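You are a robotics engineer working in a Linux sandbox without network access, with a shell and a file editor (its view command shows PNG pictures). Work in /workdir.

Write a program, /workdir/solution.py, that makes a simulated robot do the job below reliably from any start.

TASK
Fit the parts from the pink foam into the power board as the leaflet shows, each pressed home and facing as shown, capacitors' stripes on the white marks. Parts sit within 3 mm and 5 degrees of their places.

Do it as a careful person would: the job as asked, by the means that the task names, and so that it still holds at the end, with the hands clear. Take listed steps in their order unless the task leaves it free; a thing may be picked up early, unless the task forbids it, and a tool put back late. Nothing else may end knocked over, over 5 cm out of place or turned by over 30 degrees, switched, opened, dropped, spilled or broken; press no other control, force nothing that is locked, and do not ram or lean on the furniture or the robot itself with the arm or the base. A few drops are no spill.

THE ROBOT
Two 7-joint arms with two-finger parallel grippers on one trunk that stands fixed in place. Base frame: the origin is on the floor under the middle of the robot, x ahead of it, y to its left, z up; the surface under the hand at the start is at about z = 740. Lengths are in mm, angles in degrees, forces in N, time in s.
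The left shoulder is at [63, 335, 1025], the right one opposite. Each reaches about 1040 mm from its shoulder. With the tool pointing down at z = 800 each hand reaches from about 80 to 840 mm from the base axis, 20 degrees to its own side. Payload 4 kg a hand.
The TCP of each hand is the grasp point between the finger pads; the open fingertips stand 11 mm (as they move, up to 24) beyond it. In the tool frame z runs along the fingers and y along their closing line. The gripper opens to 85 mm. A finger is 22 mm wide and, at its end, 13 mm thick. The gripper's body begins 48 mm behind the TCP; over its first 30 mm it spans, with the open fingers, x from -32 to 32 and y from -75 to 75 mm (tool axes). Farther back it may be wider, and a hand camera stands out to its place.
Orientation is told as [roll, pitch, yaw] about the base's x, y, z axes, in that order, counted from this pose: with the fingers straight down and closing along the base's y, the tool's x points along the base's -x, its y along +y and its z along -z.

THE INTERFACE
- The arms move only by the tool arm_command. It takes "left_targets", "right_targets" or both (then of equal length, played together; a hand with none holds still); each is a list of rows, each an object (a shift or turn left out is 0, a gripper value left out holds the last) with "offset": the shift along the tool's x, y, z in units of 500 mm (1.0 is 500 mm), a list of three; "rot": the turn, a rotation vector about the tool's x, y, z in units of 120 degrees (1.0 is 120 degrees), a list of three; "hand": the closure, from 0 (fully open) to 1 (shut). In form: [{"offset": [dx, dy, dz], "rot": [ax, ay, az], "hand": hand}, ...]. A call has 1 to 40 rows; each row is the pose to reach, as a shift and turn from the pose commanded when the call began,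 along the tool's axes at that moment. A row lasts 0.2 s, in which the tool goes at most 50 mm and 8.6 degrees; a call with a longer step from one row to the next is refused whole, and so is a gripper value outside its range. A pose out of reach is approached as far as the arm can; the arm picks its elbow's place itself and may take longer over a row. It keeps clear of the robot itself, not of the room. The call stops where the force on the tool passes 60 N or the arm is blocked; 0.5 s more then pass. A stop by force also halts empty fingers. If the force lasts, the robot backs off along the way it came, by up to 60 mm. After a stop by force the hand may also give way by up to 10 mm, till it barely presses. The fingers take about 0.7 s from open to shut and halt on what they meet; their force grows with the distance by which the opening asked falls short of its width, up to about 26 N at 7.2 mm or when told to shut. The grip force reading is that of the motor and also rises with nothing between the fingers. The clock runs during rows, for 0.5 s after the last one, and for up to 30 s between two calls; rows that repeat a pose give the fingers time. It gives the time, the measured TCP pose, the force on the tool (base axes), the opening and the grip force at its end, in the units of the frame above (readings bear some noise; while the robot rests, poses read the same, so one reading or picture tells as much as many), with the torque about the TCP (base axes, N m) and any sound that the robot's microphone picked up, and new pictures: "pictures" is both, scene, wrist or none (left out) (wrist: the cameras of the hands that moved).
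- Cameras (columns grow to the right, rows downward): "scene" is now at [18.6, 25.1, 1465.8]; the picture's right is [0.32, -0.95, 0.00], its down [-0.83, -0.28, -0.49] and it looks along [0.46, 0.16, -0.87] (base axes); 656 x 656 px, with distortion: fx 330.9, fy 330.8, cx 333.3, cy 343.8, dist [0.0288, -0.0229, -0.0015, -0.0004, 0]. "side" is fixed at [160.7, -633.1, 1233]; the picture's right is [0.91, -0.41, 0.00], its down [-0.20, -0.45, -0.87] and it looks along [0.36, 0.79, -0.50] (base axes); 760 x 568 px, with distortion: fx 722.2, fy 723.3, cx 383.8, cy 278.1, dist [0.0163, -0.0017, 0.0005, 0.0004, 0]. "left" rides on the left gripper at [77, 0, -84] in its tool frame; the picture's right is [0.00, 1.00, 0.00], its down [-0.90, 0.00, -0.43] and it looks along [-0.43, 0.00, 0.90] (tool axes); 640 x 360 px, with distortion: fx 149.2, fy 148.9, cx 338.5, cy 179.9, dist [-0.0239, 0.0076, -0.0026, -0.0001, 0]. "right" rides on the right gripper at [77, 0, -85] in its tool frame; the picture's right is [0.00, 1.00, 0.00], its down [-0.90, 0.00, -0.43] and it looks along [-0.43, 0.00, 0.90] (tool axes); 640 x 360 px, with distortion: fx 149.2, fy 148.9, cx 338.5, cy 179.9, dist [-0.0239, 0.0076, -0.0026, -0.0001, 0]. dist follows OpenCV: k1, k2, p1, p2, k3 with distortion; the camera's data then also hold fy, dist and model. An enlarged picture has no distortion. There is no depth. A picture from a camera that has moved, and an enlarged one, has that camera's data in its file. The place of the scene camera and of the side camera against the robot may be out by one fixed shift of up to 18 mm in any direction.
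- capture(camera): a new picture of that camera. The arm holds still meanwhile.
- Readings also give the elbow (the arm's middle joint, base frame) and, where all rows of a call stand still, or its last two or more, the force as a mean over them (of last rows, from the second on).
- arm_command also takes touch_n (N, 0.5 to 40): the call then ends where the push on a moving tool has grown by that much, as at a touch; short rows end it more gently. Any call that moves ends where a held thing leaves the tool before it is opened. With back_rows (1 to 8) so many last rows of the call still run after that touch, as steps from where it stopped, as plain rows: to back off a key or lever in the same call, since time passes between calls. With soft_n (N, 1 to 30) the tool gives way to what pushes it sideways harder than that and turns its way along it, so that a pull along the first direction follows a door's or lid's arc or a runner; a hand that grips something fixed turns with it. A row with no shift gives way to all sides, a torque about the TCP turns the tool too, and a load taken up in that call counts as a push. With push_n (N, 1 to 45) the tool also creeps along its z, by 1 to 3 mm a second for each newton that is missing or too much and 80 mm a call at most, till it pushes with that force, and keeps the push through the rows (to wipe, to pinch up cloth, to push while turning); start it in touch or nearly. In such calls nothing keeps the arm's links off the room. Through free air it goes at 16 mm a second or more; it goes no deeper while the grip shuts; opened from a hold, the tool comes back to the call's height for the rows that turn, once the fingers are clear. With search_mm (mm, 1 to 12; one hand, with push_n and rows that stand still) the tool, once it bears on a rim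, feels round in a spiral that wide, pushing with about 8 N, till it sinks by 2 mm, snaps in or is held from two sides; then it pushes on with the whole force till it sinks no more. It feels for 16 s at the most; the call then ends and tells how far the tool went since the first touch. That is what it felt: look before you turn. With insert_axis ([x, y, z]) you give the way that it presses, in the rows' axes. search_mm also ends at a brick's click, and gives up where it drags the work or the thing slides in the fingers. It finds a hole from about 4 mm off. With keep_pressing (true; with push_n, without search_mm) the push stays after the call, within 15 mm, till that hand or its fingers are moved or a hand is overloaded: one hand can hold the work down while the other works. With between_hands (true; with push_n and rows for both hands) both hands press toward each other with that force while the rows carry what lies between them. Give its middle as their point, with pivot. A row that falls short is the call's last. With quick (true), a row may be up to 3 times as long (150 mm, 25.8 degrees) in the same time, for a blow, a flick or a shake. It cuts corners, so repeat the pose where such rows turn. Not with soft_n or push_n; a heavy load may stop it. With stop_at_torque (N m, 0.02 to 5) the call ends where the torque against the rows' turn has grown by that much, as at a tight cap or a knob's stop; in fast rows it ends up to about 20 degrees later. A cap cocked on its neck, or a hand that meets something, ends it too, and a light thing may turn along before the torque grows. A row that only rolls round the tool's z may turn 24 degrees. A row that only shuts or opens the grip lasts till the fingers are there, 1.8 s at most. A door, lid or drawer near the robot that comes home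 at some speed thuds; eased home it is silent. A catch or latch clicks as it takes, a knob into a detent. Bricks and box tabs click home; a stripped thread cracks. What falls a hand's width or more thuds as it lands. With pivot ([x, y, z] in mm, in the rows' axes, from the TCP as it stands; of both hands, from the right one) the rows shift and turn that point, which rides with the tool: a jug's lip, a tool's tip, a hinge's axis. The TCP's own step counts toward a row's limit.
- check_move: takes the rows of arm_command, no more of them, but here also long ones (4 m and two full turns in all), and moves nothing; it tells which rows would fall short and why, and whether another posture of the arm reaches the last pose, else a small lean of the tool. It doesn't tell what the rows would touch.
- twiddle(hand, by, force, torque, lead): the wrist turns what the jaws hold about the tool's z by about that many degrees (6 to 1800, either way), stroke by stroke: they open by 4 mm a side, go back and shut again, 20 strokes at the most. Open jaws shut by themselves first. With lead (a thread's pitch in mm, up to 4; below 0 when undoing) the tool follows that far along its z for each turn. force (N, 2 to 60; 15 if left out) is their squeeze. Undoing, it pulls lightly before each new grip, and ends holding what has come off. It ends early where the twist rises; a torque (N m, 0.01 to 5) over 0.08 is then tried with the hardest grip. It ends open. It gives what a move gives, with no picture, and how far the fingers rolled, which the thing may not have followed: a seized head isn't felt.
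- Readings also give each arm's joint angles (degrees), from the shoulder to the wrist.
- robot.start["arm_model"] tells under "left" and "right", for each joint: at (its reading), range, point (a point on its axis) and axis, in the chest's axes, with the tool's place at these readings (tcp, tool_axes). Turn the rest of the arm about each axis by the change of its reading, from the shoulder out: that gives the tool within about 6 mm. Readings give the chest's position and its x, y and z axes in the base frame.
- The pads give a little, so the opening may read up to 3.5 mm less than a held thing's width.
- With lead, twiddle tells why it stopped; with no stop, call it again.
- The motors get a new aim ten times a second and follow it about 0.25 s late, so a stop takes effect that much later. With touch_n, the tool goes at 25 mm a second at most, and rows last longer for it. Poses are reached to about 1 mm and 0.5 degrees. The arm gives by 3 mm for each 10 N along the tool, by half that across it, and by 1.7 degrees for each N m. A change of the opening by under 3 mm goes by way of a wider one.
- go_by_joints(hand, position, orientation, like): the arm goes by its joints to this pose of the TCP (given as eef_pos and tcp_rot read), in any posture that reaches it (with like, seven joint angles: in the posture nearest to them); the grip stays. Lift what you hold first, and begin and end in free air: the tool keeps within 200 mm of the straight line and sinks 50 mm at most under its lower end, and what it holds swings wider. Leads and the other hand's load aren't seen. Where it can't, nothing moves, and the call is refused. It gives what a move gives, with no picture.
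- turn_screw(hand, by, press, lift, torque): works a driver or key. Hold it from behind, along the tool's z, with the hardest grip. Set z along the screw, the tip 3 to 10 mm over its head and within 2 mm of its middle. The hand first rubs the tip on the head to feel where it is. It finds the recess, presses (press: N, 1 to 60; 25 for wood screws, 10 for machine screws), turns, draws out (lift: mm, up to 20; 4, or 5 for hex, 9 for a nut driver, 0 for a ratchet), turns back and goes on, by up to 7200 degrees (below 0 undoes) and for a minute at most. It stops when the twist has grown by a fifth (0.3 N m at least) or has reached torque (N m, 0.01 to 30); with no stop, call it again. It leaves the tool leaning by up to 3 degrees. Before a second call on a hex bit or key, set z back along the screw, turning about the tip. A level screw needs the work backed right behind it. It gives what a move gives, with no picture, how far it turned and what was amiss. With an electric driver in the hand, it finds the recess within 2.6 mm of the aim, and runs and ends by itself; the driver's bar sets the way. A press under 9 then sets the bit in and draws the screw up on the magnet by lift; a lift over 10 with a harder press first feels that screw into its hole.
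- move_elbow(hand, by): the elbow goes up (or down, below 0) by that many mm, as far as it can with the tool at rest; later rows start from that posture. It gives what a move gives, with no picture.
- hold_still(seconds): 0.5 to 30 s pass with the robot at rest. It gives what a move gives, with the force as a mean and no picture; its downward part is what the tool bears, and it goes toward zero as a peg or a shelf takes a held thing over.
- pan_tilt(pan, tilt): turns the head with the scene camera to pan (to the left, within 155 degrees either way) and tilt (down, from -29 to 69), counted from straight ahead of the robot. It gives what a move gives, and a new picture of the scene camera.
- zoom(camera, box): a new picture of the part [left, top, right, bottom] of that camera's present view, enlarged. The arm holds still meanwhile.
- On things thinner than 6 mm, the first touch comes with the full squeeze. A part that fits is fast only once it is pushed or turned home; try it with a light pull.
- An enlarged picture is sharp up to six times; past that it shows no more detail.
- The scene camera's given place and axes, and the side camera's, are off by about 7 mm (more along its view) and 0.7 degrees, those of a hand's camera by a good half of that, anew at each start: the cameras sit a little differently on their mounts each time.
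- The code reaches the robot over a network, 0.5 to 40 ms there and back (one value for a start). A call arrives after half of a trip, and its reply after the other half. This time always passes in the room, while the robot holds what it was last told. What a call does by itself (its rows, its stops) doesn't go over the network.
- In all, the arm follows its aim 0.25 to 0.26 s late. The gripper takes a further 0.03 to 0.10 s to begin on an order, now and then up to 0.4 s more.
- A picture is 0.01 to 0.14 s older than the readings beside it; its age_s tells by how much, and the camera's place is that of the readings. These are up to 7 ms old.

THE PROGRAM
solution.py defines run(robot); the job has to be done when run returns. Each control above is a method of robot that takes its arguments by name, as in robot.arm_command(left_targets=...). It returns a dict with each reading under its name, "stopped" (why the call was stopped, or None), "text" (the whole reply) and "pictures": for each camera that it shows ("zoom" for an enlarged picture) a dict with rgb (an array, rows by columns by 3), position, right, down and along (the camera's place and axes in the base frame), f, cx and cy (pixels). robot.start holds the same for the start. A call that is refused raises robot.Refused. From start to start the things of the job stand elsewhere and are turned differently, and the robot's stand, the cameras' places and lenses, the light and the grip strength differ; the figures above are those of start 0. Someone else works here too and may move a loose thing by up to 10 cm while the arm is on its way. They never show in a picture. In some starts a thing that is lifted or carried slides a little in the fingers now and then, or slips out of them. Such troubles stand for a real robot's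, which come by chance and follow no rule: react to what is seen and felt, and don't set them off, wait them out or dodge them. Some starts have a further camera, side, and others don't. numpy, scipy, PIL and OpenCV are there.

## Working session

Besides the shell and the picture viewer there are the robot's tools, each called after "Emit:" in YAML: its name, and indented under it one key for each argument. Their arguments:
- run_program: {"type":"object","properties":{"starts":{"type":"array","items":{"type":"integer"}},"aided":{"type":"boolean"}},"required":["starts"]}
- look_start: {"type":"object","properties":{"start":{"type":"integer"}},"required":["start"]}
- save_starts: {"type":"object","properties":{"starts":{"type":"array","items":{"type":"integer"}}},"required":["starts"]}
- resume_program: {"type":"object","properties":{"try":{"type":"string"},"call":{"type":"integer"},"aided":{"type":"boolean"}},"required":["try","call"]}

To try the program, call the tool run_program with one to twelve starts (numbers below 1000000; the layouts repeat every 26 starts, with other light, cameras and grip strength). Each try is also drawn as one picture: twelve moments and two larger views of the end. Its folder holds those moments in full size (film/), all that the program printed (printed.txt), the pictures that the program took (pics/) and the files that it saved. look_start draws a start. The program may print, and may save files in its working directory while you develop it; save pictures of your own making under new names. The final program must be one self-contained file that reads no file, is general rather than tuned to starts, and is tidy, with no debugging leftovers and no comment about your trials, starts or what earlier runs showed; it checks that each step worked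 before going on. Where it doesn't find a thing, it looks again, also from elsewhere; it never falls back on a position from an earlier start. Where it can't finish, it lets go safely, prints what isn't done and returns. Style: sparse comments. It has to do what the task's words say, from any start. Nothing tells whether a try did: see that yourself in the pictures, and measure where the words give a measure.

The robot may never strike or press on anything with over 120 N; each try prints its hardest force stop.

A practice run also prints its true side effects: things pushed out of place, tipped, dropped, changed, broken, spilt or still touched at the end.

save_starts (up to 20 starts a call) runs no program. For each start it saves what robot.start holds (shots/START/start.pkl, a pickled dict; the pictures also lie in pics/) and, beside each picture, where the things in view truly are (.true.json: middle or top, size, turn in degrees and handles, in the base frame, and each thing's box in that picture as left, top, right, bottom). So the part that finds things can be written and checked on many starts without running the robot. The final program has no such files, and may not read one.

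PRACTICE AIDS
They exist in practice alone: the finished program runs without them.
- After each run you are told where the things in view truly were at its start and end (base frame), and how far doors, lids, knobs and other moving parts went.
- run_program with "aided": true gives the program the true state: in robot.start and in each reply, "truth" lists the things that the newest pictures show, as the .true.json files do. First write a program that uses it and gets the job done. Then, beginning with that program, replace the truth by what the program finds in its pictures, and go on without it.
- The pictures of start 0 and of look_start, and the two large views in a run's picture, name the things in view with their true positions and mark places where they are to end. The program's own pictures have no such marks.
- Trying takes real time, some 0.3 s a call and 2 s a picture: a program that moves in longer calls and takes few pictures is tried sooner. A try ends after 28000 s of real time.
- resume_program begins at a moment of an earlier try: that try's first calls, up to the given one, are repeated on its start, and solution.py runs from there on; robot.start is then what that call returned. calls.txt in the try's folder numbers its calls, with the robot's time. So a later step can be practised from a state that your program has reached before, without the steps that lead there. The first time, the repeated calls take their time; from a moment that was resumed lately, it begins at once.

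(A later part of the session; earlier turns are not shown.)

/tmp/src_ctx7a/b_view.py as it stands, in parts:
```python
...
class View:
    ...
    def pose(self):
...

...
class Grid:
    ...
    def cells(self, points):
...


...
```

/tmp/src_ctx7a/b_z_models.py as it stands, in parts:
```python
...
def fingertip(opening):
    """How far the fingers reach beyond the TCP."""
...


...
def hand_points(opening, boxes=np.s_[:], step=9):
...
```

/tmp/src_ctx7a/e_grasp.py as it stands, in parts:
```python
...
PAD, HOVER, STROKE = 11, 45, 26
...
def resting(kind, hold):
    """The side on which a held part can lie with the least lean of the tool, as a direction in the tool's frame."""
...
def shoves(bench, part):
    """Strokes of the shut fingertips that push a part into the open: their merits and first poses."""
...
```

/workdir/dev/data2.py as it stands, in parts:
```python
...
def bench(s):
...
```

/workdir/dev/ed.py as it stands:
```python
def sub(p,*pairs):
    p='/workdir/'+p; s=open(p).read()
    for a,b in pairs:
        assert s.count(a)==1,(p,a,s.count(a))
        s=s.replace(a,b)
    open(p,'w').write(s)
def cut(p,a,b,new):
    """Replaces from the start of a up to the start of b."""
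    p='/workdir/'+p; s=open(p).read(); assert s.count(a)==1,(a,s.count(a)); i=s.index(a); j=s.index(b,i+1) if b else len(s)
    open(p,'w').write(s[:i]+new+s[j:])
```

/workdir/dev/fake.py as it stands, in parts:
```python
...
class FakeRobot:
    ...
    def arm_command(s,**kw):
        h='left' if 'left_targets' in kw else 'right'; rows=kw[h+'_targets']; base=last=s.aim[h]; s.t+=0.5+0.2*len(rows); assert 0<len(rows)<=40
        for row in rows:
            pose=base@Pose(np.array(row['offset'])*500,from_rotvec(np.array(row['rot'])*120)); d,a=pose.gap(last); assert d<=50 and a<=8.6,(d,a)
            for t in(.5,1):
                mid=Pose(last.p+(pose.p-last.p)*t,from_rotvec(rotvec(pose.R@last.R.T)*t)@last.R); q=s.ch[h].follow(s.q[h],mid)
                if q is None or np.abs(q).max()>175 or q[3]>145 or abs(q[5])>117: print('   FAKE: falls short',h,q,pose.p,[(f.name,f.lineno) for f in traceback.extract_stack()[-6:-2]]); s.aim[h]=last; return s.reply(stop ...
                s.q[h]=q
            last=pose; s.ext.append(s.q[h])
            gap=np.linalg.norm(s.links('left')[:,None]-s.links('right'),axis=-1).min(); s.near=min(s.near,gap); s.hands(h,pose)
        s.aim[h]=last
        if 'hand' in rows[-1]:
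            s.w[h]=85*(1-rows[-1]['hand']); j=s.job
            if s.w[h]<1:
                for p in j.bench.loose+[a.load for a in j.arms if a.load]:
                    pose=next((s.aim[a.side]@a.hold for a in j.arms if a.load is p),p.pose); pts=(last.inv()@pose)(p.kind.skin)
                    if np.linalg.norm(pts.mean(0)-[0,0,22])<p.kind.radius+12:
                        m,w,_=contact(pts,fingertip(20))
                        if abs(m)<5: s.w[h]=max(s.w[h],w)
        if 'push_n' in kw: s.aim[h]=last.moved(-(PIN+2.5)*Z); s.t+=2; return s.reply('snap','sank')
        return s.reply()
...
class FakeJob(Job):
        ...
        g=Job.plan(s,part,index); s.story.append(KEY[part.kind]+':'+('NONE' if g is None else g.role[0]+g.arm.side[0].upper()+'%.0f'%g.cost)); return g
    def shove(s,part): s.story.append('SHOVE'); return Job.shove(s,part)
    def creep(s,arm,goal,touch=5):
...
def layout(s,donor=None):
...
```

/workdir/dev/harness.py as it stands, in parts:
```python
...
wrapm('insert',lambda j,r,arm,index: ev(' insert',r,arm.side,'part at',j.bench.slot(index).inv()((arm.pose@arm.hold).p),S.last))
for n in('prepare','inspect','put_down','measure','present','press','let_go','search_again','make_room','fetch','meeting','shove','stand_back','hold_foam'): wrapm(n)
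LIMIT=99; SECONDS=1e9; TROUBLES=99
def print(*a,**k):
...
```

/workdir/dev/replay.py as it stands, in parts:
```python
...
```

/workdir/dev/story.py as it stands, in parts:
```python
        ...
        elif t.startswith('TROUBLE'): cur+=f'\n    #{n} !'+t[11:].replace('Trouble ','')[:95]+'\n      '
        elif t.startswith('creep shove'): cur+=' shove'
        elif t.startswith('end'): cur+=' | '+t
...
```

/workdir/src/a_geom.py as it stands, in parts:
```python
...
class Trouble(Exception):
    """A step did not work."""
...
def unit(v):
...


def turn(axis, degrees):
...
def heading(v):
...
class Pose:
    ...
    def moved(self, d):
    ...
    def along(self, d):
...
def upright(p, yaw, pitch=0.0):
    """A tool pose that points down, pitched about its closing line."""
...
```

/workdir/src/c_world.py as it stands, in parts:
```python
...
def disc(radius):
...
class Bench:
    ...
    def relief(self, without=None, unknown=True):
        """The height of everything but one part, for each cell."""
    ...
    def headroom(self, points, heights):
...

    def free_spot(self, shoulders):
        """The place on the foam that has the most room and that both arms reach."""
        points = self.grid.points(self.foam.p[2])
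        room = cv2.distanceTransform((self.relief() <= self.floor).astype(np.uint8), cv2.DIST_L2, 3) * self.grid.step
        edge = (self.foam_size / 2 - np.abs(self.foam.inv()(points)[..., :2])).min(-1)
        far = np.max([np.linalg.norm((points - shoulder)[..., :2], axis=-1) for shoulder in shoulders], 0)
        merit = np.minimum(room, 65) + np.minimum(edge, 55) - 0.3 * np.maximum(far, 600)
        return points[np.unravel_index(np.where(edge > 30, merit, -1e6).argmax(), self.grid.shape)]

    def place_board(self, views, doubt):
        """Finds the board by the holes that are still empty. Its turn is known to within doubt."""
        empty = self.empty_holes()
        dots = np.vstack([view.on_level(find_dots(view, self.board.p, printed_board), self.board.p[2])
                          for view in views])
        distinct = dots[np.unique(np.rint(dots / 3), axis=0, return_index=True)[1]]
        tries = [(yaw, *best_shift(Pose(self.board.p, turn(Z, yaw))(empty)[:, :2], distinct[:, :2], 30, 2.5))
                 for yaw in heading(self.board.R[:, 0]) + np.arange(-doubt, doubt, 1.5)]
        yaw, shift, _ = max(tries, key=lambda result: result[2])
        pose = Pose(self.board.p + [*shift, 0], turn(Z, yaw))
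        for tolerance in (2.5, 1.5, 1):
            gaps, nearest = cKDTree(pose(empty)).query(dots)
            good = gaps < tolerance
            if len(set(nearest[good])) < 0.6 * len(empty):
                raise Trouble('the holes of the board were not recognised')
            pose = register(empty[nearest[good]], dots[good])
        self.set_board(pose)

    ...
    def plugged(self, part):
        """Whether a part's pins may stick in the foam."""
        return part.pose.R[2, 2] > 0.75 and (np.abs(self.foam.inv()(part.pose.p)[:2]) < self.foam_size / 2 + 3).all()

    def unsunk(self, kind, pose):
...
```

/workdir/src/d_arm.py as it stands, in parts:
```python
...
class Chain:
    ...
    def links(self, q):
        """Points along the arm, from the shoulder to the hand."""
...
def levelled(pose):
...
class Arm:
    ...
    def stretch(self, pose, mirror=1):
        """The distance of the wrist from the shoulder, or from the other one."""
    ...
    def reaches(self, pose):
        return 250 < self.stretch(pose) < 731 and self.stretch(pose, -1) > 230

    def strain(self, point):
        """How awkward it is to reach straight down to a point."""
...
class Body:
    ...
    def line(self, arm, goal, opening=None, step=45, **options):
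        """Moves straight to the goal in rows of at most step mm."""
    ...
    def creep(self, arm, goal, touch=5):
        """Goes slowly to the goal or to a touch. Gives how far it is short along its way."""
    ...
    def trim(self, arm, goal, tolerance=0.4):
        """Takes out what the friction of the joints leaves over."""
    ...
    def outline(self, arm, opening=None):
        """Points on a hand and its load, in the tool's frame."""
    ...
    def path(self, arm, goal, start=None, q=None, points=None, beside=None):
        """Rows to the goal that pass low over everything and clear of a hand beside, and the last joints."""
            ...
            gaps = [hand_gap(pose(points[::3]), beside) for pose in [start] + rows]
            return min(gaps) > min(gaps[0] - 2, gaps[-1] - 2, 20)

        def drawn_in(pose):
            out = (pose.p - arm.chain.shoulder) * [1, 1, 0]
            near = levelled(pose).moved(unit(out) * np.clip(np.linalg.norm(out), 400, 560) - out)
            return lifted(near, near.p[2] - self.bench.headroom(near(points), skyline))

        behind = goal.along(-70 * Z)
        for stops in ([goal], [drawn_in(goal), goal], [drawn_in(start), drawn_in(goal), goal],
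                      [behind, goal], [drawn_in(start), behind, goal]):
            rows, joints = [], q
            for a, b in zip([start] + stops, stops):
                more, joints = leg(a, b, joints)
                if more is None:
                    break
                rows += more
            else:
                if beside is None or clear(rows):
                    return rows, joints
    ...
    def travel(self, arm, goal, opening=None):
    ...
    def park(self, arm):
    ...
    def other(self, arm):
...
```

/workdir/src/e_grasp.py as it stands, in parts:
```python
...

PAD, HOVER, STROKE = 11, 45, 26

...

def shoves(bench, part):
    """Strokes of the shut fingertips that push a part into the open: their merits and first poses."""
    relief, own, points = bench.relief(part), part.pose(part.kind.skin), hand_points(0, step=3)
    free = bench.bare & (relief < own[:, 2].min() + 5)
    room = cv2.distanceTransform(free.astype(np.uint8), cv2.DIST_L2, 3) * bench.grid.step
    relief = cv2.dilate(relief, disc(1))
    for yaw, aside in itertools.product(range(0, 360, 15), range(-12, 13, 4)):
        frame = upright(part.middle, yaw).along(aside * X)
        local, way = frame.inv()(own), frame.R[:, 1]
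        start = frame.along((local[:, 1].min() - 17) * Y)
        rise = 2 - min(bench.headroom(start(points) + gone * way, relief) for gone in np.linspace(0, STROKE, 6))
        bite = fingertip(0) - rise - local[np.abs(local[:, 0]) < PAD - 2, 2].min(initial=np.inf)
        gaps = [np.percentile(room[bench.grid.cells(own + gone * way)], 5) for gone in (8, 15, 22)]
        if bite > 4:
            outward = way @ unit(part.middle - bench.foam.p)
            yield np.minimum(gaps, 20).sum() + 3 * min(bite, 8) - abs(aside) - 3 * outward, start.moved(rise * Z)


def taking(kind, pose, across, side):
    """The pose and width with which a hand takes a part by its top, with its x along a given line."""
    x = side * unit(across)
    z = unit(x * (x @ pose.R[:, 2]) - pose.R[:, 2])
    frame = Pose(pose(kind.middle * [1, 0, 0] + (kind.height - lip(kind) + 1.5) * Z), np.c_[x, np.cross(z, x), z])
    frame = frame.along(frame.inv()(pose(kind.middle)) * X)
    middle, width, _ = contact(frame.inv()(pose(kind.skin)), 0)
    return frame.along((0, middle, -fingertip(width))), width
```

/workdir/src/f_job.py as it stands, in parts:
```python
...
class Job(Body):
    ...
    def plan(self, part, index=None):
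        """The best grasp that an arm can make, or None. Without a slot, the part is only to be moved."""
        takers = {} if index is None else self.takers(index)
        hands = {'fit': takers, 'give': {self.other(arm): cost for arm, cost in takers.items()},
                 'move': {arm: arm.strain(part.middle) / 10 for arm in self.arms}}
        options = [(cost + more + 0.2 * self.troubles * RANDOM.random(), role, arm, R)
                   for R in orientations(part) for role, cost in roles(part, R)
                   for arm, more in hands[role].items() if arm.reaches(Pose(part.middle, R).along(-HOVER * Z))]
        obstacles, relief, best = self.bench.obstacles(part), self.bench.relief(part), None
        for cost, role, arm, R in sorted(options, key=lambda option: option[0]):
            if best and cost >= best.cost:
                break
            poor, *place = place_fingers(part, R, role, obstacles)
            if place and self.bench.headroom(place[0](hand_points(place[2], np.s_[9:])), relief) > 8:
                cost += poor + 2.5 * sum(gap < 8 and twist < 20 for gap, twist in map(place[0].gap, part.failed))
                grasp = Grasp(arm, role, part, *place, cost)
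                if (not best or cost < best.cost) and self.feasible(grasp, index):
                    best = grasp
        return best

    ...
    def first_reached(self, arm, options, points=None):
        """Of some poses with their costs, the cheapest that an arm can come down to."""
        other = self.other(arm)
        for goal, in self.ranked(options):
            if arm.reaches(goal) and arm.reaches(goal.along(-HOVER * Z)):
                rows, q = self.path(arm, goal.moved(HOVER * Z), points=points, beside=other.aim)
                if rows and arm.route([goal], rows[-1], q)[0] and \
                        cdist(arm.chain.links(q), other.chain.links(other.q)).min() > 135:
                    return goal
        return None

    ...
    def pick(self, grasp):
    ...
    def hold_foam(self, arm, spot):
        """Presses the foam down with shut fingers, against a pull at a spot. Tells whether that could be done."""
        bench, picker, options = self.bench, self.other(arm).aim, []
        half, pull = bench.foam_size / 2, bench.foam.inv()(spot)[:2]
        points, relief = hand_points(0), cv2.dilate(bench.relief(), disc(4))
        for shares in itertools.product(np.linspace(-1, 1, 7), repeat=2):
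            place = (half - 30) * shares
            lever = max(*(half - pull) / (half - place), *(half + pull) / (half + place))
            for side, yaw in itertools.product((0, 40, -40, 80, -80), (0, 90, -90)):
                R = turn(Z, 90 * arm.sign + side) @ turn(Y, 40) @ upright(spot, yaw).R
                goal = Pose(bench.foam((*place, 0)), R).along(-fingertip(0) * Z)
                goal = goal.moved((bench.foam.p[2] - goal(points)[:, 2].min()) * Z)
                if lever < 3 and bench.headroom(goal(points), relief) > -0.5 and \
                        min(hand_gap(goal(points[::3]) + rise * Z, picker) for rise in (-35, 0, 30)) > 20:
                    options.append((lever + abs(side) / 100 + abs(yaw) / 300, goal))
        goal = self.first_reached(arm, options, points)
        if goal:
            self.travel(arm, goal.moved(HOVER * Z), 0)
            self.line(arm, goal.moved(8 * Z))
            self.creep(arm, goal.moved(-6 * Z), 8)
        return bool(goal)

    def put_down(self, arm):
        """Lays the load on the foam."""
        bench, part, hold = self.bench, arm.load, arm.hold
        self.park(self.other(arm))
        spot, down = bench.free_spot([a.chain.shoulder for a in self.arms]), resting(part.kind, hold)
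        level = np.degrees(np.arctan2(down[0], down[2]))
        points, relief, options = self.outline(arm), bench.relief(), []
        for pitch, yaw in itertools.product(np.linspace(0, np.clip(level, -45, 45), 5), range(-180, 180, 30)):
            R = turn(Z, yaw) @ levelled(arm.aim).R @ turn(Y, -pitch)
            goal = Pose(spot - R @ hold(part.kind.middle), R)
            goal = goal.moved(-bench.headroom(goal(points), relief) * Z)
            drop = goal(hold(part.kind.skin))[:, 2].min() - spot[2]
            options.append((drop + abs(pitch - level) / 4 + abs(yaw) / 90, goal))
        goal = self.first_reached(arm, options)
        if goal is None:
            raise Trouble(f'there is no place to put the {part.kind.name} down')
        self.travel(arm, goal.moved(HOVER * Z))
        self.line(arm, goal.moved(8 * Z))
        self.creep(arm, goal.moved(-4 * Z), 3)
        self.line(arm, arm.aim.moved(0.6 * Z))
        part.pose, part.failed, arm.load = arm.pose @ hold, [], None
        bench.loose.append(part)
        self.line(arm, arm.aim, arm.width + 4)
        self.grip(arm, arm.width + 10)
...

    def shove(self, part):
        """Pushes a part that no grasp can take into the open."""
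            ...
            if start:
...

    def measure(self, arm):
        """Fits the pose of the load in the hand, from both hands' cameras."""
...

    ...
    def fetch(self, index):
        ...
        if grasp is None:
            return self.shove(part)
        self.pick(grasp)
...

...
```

```bash
cd /workdir/dev; python3 - <<'EOF'
from ed import *
sub('src/d_arm.py',("self.stretch(pose, -1) > 230","self.stretch(pose, -1) > 165"))
sub('src/f_job.py',(".min() > 135:",".min() > 120:"))
EOF
cat > t56.py <<'EOF'
from replay import *
for s in (2,21,22):
    job=layout(s); b=job.bench; part=[p for p in b.loose if KEY[p.kind]=='T1'][0]; job.park(job.right); job.park(job.left)
    b.loose=[p for p in b.loose if KEY[p.kind] in('T1','HS','C1')]
    g=job.plan(part,15); print(s,g.arm.side,b.foam.inv()(part.middle),b.foam_size,heading(g.pose.R[:,0]))
    def fr(arm,options,points):
        C=collections.Counter(); other=job.other(arm)
        for c,goal in options:
            if not(arm.reaches(goal) and arm.reaches(goal.along(-HOVER*Z))): C['reach']+=1; continue
            rows,q=job.path(arm,goal.moved(HOVER*Z),points=points,beside=other.aim)
            if not rows: C['path' if not job.path(arm,goal.moved(HOVER*Z),points=points)[0] else 'beside']+=1; continue
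            C['gap%d'%(cdist(arm.chain.links(q), other.chain.links(other.q)).min()//20*20)]+=1
        print('  ',len(options),dict(C))
    job.first_reached=fr; job.pick(g)
EOF
OMP_NUM_THREADS=1 python3 t56.py
```

```text
2 left [-92.03   0.08  14.81] [266. 194.] -0.12708905144526864
   7 {'reach': 5, 'beside': 2}
21 left [-92.29  -0.63  14.59] [264. 194.] -0.13720875214592726
   8 {'reach': 6, 'beside': 2}
22 left [-91.89  -0.2   14.76] [263.41 193.97] 0.882651068469688
   9 {'reach': 7, 'path': 1, 'beside': 1}
```

```bash
cd /workdir/dev; python3 - <<'EOF'
from ed import *
sub('src/f_job.py',("place = (half - 30) * shares","place = (half - 22) * shares"),
("if lever < 3 and bench","if lever < 6 and bench"),
("for rise in (-35, 0, 30)) > 20:","for rise in (-35, 0, 30)) > 15:"),
("options.append((lever + abs(side) / 100 + abs(yaw) / 300, goal))","options.append((lever + abs(side) / 50 + abs(yaw) / 300, goal))"))
EOF
OMP_NUM_THREADS=1 python3 t56.py; cat > t57.py <<'EOF'
from replay import *
ims=[]
for s,k,index in ((13,'AC',0),(16,'CX',3)):
    job=layout(s); b=job.bench; job.park(job.right); job.park(job.left)
    for part in [p for p in b.loose if KEY[p.kind]==k]:
        g=job.plan(part,index)
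        if g: continue
        S=list(shoves(b,part)); print(s,part.middle,part.pose.R[2].round(2),len(S))
        r,c=b.grid.cells(part.middle); H=b.relief()[r-50:r+50,c-50:c+50]; ims.append(up(cv2.resize(np.clip((H-b.table)*4+30,0,255).astype(np.uint8),None,fx=4,fy=4,interpolation=0)))
        im=cv2.imread(f'/workdir/pics/s{s}.png'); d=part.middle-b.foam.p; u,v=int(540-d[1]),int(300-d[0]); ims[-1]=np.hstack([cv2.cvtColor(ims[-1],8),cv2.resize(im[v-100:v+100,u-100:u+100],(400,400))])
cv2.imwrite('/workdir/pics/t.png',np.hstack(ims))
EOF
OMP_NUM_THREADS=1 python3 t57.py
```

```text
2 left [-92.03   0.08  14.81] [266. 194.] -0.12708905144526864
   74 {'reach': 30, 'beside': 32, 'path': 12}
21 left [-92.29  -0.63  14.59] [264. 194.] -0.13720875214592726
   76 {'reach': 37, 'beside': 32, 'path': 7}
22 left [-91.89  -0.2   14.76] [263.41 193.97] 0.882651068469688
   75 {'reach': 38, 'beside': 21, 'path': 16}
13 [314.46 -16.74 745.47] [-0.01  1.    0.07] 11
16 [555.1   30.58 746.21] [0.02 1.   0.07] 22
```

View /workdir/pics/t.png

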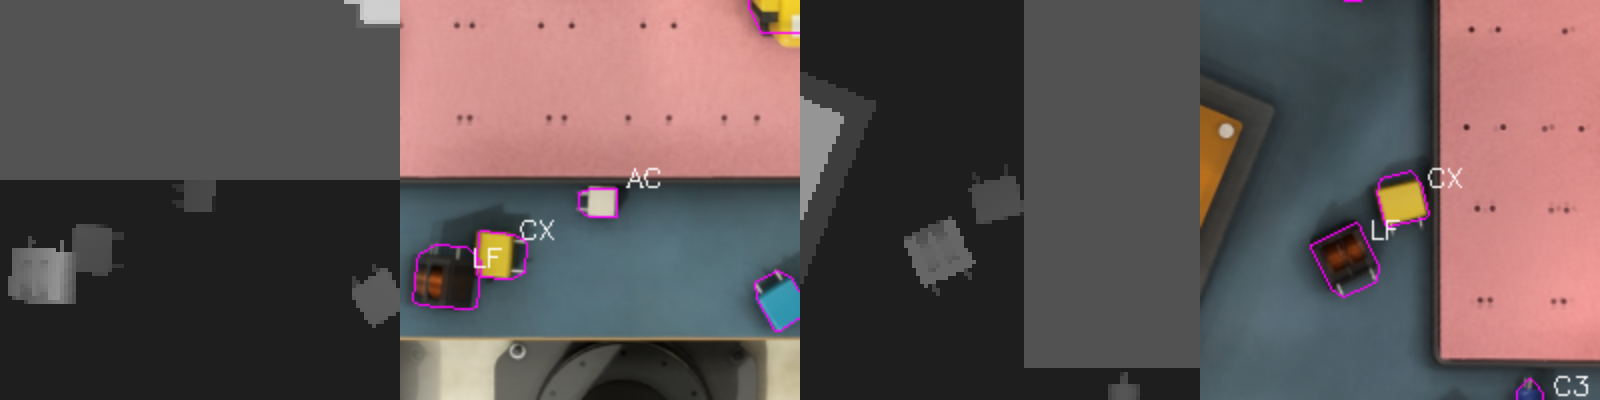

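```bash
cd /workdir/dev; python3 - <<'EOF'
from ed import *
cut('src/e_grasp.py','def shoves','def taking','''def drags(bench, part):
    """Strokes that draw a part into the open with the shut fingertips on its back: their costs and first poses."""
    relief, own, points = bench.relief(part), part.pose(part.kind.skin), hand_points(0, step=3)
    free = bench.bare & (relief < own[:, 2].min() + 5)
    room = cv2.distanceTransform(free.astype(np.uint8), cv2.DIST_L2, 3) * bench.grid.step
    relief = cv2.dilate(relief, disc(1))
    for yaw, ahead in itertools.product(range(0, 360, 15), range(0, 17, 2)):
        frame = upright(part.middle, yaw).along(ahead * Y)
        local, way = frame.inv()(own), frame.R[:, 1]
        back = local[(np.abs(local[:, :2]) < (PAD - 1, 6)).all(1), 2].min(initial=99)
        start = frame.along((back - fingertip(0)) * Z)
        if min(bench.headroom(start(points) + gone * way, relief) for gone in np.linspace(0, STROKE, 4)) > 2:
            gaps = [np.percentile(room[bench.grid.cells(own + share * STROKE * way)], 5) for share in (0.3, 0.6, 1)]
            slope = back - local[:, 2].min()
            yield ahead + 3 * slope + 3 * way @ unit(part.middle - bench.foam.p) - np.minimum(gaps, 20).sum(), start


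''')
sub('src/e_grasp.py',("PAD, HOVER, STROKE = 11, 45, 26","PAD, HOVER, STROKE = 11, 45, 20"))
cut('src/f_job.py','    def shove','    def measure','''    def drag(self, part):
        """Draws a part that no grasp can take into the open."""
        options = [(cost + 10 * sum(gap < 8 and twist < 20 for gap, twist in map(start.gap, part.failed)), start)
                   for cost, start in drags(self.bench, part)]
        for arm in sorted(self.arms, key=lambda arm: arm.strain(part.middle)):
            self.park(self.other(arm))
            start = self.first_reached(arm, options, hand_points(arm.width))
            if start:
                break
        else:
            raise Trouble(f'the {part.kind.name} can be neither gripped nor drawn')
        part.failed.append(start)
        self.travel(arm, start.moved(HOVER * Z), 0)
        self.line(arm, start.moved(8 * Z))
        self.trim(arm, start.moved(8 * Z), 0.7)
        self.creep(arm, start.moved(-3 * Z), 2.5)
        self.line(arm, arm.aim.along(STROKE * Y), step=3, push_n=3)
        part.pose = part.pose.moved(0.7 * STROKE * start.R[:, 1])
        self.line(arm, arm.aim.moved(HOVER * Z))

''')
cut('src/f_job.py','''        spot, down = bench.free_spot(''','''        self.travel(arm, goal.moved(HOVER * Z))
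        self.line(arm, goal.moved(8 * Z))
        self.creep(arm, goal.moved(-4 * Z), 3)''','''        down, points, relief, options = resting(part.kind, hold), self.outline(arm), bench.relief(), []
        level = np.degrees(np.arctan2(down[0], down[2]))
        for (cost, spot), pitch, yaw in itertools.product(bench.free_spots([a.chain.shoulder for a in self.arms]),
                                                          np.linspace(0, np.clip(level, -45, 45), 5), range(-180, 180, 30)):
            R = turn(Z, yaw) @ levelled(arm.aim).R @ turn(Y, -pitch)
            goal = Pose(spot - R @ hold(part.kind.middle), R)
            goal = goal.moved(-bench.headroom(goal(points), relief) * Z)
            drop = goal(hold(part.kind.skin))[:, 2].min() - spot[2]
            options.append((cost / 4 + drop + abs(pitch - level) / 4 + abs(yaw) / 90, goal))
        goal = self.first_reached(arm, options)
        if goal is None:
            raise Trouble(f'there is no place to put the {part.kind.name} down')
''')
sub('src/f_job.py',("return self.shove(part)","return self.drag(part)"),
("""        options = [(cost + more + 0.2 * self.troubles * RANDOM.random(), role, arm, R)
""","""        crowds = {arm: 4 * self.bench.plugged(part) * (arm.sign * (self.bench.foam.p - part.middle)[1] > 50) for arm in self.arms}
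        options = [(cost + more + crowds[arm] + 0.2 * self.troubles * RANDOM.random(), role, arm, R)
"""),
("""            for side, yaw in itertools.product((0, 40, -40, 80, -80), (0, 90, -90)):
                R = turn(Z, 90 * arm.sign + side) @ turn(Y, 40) @ upright(spot, yaw).R
""","""            for (side, tilt), yaw in itertools.product(((0, 40), (45, 35), (-45, 35), (0, 15)), (0, 90, -90)):
                R = turn(Z, 90 * arm.sign + side) @ turn(Y, tilt) @ upright(spot, yaw).R
"""),
("""                if lever < 6 and bench.headroom""","""                if lever < 5 and arm.reaches(goal) and bench.headroom"""))
cut('src/c_world.py','    def free_spot','    def place_board','''    def free_spots(self, shoulders):
        """A few places on the foam that have room and that both arms reach, with their costs."""
        points, spots = self.grid.points(self.foam.p[2]), []
        room = cv2.distanceTransform((self.relief() <= self.floor).astype(np.uint8), cv2.DIST_L2, 3) * self.grid.step
        edge = (self.foam_size / 2 - np.abs(self.foam.inv()(points)[..., :2])).min(-1)
        far = np.max([np.linalg.norm((points - shoulder)[..., :2], axis=-1) for shoulder in shoulders], 0)
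        costs = np.where(edge > 30, 0.3 * np.maximum(far, 600) - np.minimum(room, 65) - np.minimum(edge, 55) - edge / 20, 1e6)
        for _ in range(4):
            cell = np.unravel_index(costs.argmin(), costs.shape)
            spots.append((costs[cell], points[cell]))
            costs[np.linalg.norm(points - points[cell], axis=-1) < 45] = 1e6
        return spots

''')
sub('src/c_world.py',("""        return part.pose.R[2, 2] > 0.75 and (np.abs(self.foam.inv()(part.pose.p)[:2]) < self.foam_size / 2 + 3).all()
""","""        return part.pose.R[2, 2] > 0.75 and (np.abs(self.foam.inv()(part.pose.p)) < (*self.foam_size / 2 + 3, 4)).all()
"""))
sub('src/d_arm.py',("""        behind = goal.along(-70 * Z)
        for stops in ([goal], [drawn_in(goal), goal], [drawn_in(start), drawn_in(goal), goal],
                      [behind, goal], [drawn_in(start), behind, goal]):
""","""        behind = goal.along(-90 * Z)
        for stops in ([goal], [drawn_in(goal), goal], [drawn_in(start), drawn_in(goal), goal],
                      [behind, goal], [drawn_in(start), behind, goal]):
"""))
sub('dev/harness.py',("'meeting','shove'","'meeting','drag'"))
sub('dev/story.py',("t.startswith('creep shove'): cur+=' shove'","t.startswith('creep drag'): cur+=' drag'\n        elif t.startswith('creep hold'): cur+=' hold'"))
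sub('dev/fake.py',("def shove(s,part): s.story.append('SHOVE'); return Job.shove(s,part)","def drag(s,part): s.story.append('DRAG'); return Job.drag(s,part)"),("{3:4,","{2.5:3,3:4,"),
("if 'push_n' in kw: s.aim","if 'search_mm' in kw: s.aim"))
EOF
cat > fk <<'EOF'
cd /workdir/dev; A="${@:1:$(($#/2))}"; B="${@:$(($#/2+1))}"; (OMP_NUM_THREADS=1 python3 fake.py $A > /tmp/a.txt 2>&1 &  OMP_NUM_THREADS=1 python3 fake.py $B > /tmp/b.txt 2>&1; wait); cat /tmp/a.txt /tmp/b.txt | uniq -c | sed 's/^ *//; s/ j3.*j5 [-0-9.]*//; s/ [A-Z0-9]*:gR[012]\b//g' | cut -c1-260
EOF
chmod +x fk; ./fk 1 2 9 10 13 15 16 19 20 21 22 24
```

```text
1 == 1
1    19 t 1193 cpu 57 arms gap 139 AC:mL9 CX:mL3 C2:mL3 T1:fR2
1 == 2
1    19 t 1131 cpu 77 arms gap 183 C4:gR4 CX:fL2 BD:fL0 HOLD1/2.7s C2:fL1 HOLD1/2.3s T2:mL3 T1:mR3 HOLD1/4.8s T1:fL0
1 == 9
45 trying again: there is no place to put the blue capacitor down
1    stopped a step of the leaflet could not be finished
1    7 t 551 cpu 54 arms gap 322 AC:NONE C2:mR4 C2:mR4 AC:gR4 C4:mR3 CX:fL3 CX:mR4 RY:mR6 C3:mL7
1 == 10
1    views 7 5 6
1    19 t 1166 cpu 66 arms gap 87 AC:gL2 C4:gR3 CX:fL0 CX:mL3 CX:gL2 BD:gL2 C3:mL3 C2:fL1 HOLD0/0.9s C2:gL2 LF:gL1 LF:gL1 T1:fL0 HS:fL0
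1 == 13
1    views 7 5 6
1    19 t 1162 cpu 66 arms gap 204 AC:NONE DRAG AC:mL6 C4:gR4 CX:mL3 BD:fL0 HOLD1/2.7s C3:gL2 C2:mL5 T1:mR3 HOLD1/3.2s T1:fL0
1 == 15
1    FAKE: hands 1 right [438.46 -29.69 907.57] ['fetch', 'pick', 'park', 'line']
1    FAKE: hands 1 right [438.48 -29.68 950.05] ['fetch', 'pick', 'park', 'line']
1    FAKE: jump right [ 50.38  12.99  18.98 124.85 126.44 -13.69 -28.74] [438.48 -29.68 950.05]
1    19 t 1282 cpu 80 arms gap 145 HS:mR4 C4:mL6 CX:mL3 BD:fL0 HOLD1/2.8s C3:mL6 T2:fL0 T1:fL0 HS:mL7 C1:fL4 HOLD1/4.0s
1 == 16
1    19 t 1326 cpu 73 arms gap 226 DC:mR6 C4:mR5 CX:NONE LF:mL3 LF:mL3 CX:NONE DRAG BD:fL0 HOLD1/1.7s C3:mL4 C2:gL3 C2:NONE C1:mR5 C1:mR5 C2:mR3 T1:mR3 T1:fL0 HS:mR4 HS:mL4
1 == 19
1    19 t 1234 cpu 71 arms gap 200 AC:mR3 C3:mL5 C2:gR3 C2:mL6 LF:gR3 T2:mL3 T1:fL1 HS:mR4
1 == 20
1 trying again: there is no way to seat the rectifier
1    FAKE: jump left [  -2.08   33.8   -53.38  116.88 -168.3    -3.17 -153.29] [410.94 -91.55 950.  ]
1    19 t 1294 cpu 89 arms gap 138 AC:mR8 DC:mL6 CX:gR3 CX:gR3 BD:fL2 C3:mL5 LF:mR6 LF:gL1 T2:fL0 T1:fL1 HS:mR4 C1:fR1
1 == 21
1    FAKE: jump left [  25.35   23.    -18.04  114.64  -56.82   27.1  -172.26] [ 347.   -103.42  950.  ]
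1    19 t 1286 cpu 85 arms gap 176 DC:gL3 C4:mL4 BD:fL0 HOLD1/2.3s RY:mL3 C3:mL4 C2:fL2 C2:mL6 LF:fL0 T1:mR3 HOLD1/8.0s T1:fL0
1 == 22
1    19 t 1265 cpu 74 arms gap 187 AC:mL3 CX:fL0 BD:fL0 HOLD1/2.6s C3:mL3 C2:mR6 C2:mR6 LF:gL1 T1:mR3 HOLD1/2.2s T1:fL0 C1:fR1 HOLD1/2.3s
1 == 24
1    FAKE: jump right [-34.69  54.1  -65.82  81.94  15.22  84.48 107.08] [ 458.22 -228.95  950.  ]
2    FAKE: hands 1 left [ 498.53 -203.11  823.7 ] ['pick', 'hold_foam', 'hold_foam', 'travel']
2    FAKE: hands 1 left [ 498.53 -203.11  821.5 ] ['pick', 'hold_foam', 'hold_foam', 'travel']
1    19 t 1217 cpu 73 arms gap 140 C4:mR4 CX:mR3 CX:gL2 C2:mL3 LF:fL0 HOLD1/2.1s T1:fR1 HS:gL1 C1:fR1 HOLD1/2.0s
```

```bash
cd /workdir && ls && wc -l src/*.py && cat solution.py && ls dev runs | head -120
```

```text
dev
mont.py
pics
runs
shots
solution.py
src
start0
tr.py
tr2.py
   100 src/a_geom.py
   192 src/b_view.py
   183 src/b_z_models.py
   335 src/c_fit.py
   298 src/c_world.py
   291 src/d_arm.py
   154 src/e_grasp.py
   584 src/f_job.py
  2137 total
import sys; sys.path.insert(0,'/workdir/dev')
import harness
harness.SECONDS=3300; harness.TROUBLES=8
run=harness.run
dev:
__pycache__
ba.py
base.py
data.py
data2.py
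ed.py
exp_survey.py
fake.py
fits.py
fk
harness.py
kin0.py
lg
load.py
off.py
old_d_arm.py
r42
replay.py
sheet.py
spy.py
story.py
sv
t1.py
t10.py
t11.py
t12.py
t2.py
t20.py
t21.py
t22.py
t23.py
t24.py
t3.py
t30.py
t31.py
t32.py
t33.py
t34.py
t35.py
t36.py
t37.py
t38.py
t39.py
t4.py
t40.py
t41.py
t42.py
t43.py
t44.py
t45.py
t46.py
t5.py
t50.py
t51.py
t52.py
t53.py
t54.py
t55.py
t56.py
t57.py
t6.py
t7.py
t8.py
t9.py
t_cal.py

runs:
006_start1
007_start1
008_start27
008_start53
009_start1
010_start27
011_start1
011_start9
012_start1
012_start10
012_start13
012_start15
012_start16
012_start19
012_start2
012_start20
012_start21
012_start22
012_start24
012_start9
013_start1
013_start10
013_start20
014_start10
014_start2
015_start9
016_start1
016_start10
016_start13
016_start15
016_start16
016_start19
016_start2
016_start20
016_start21
016_start22
016_start24
016_start9
```

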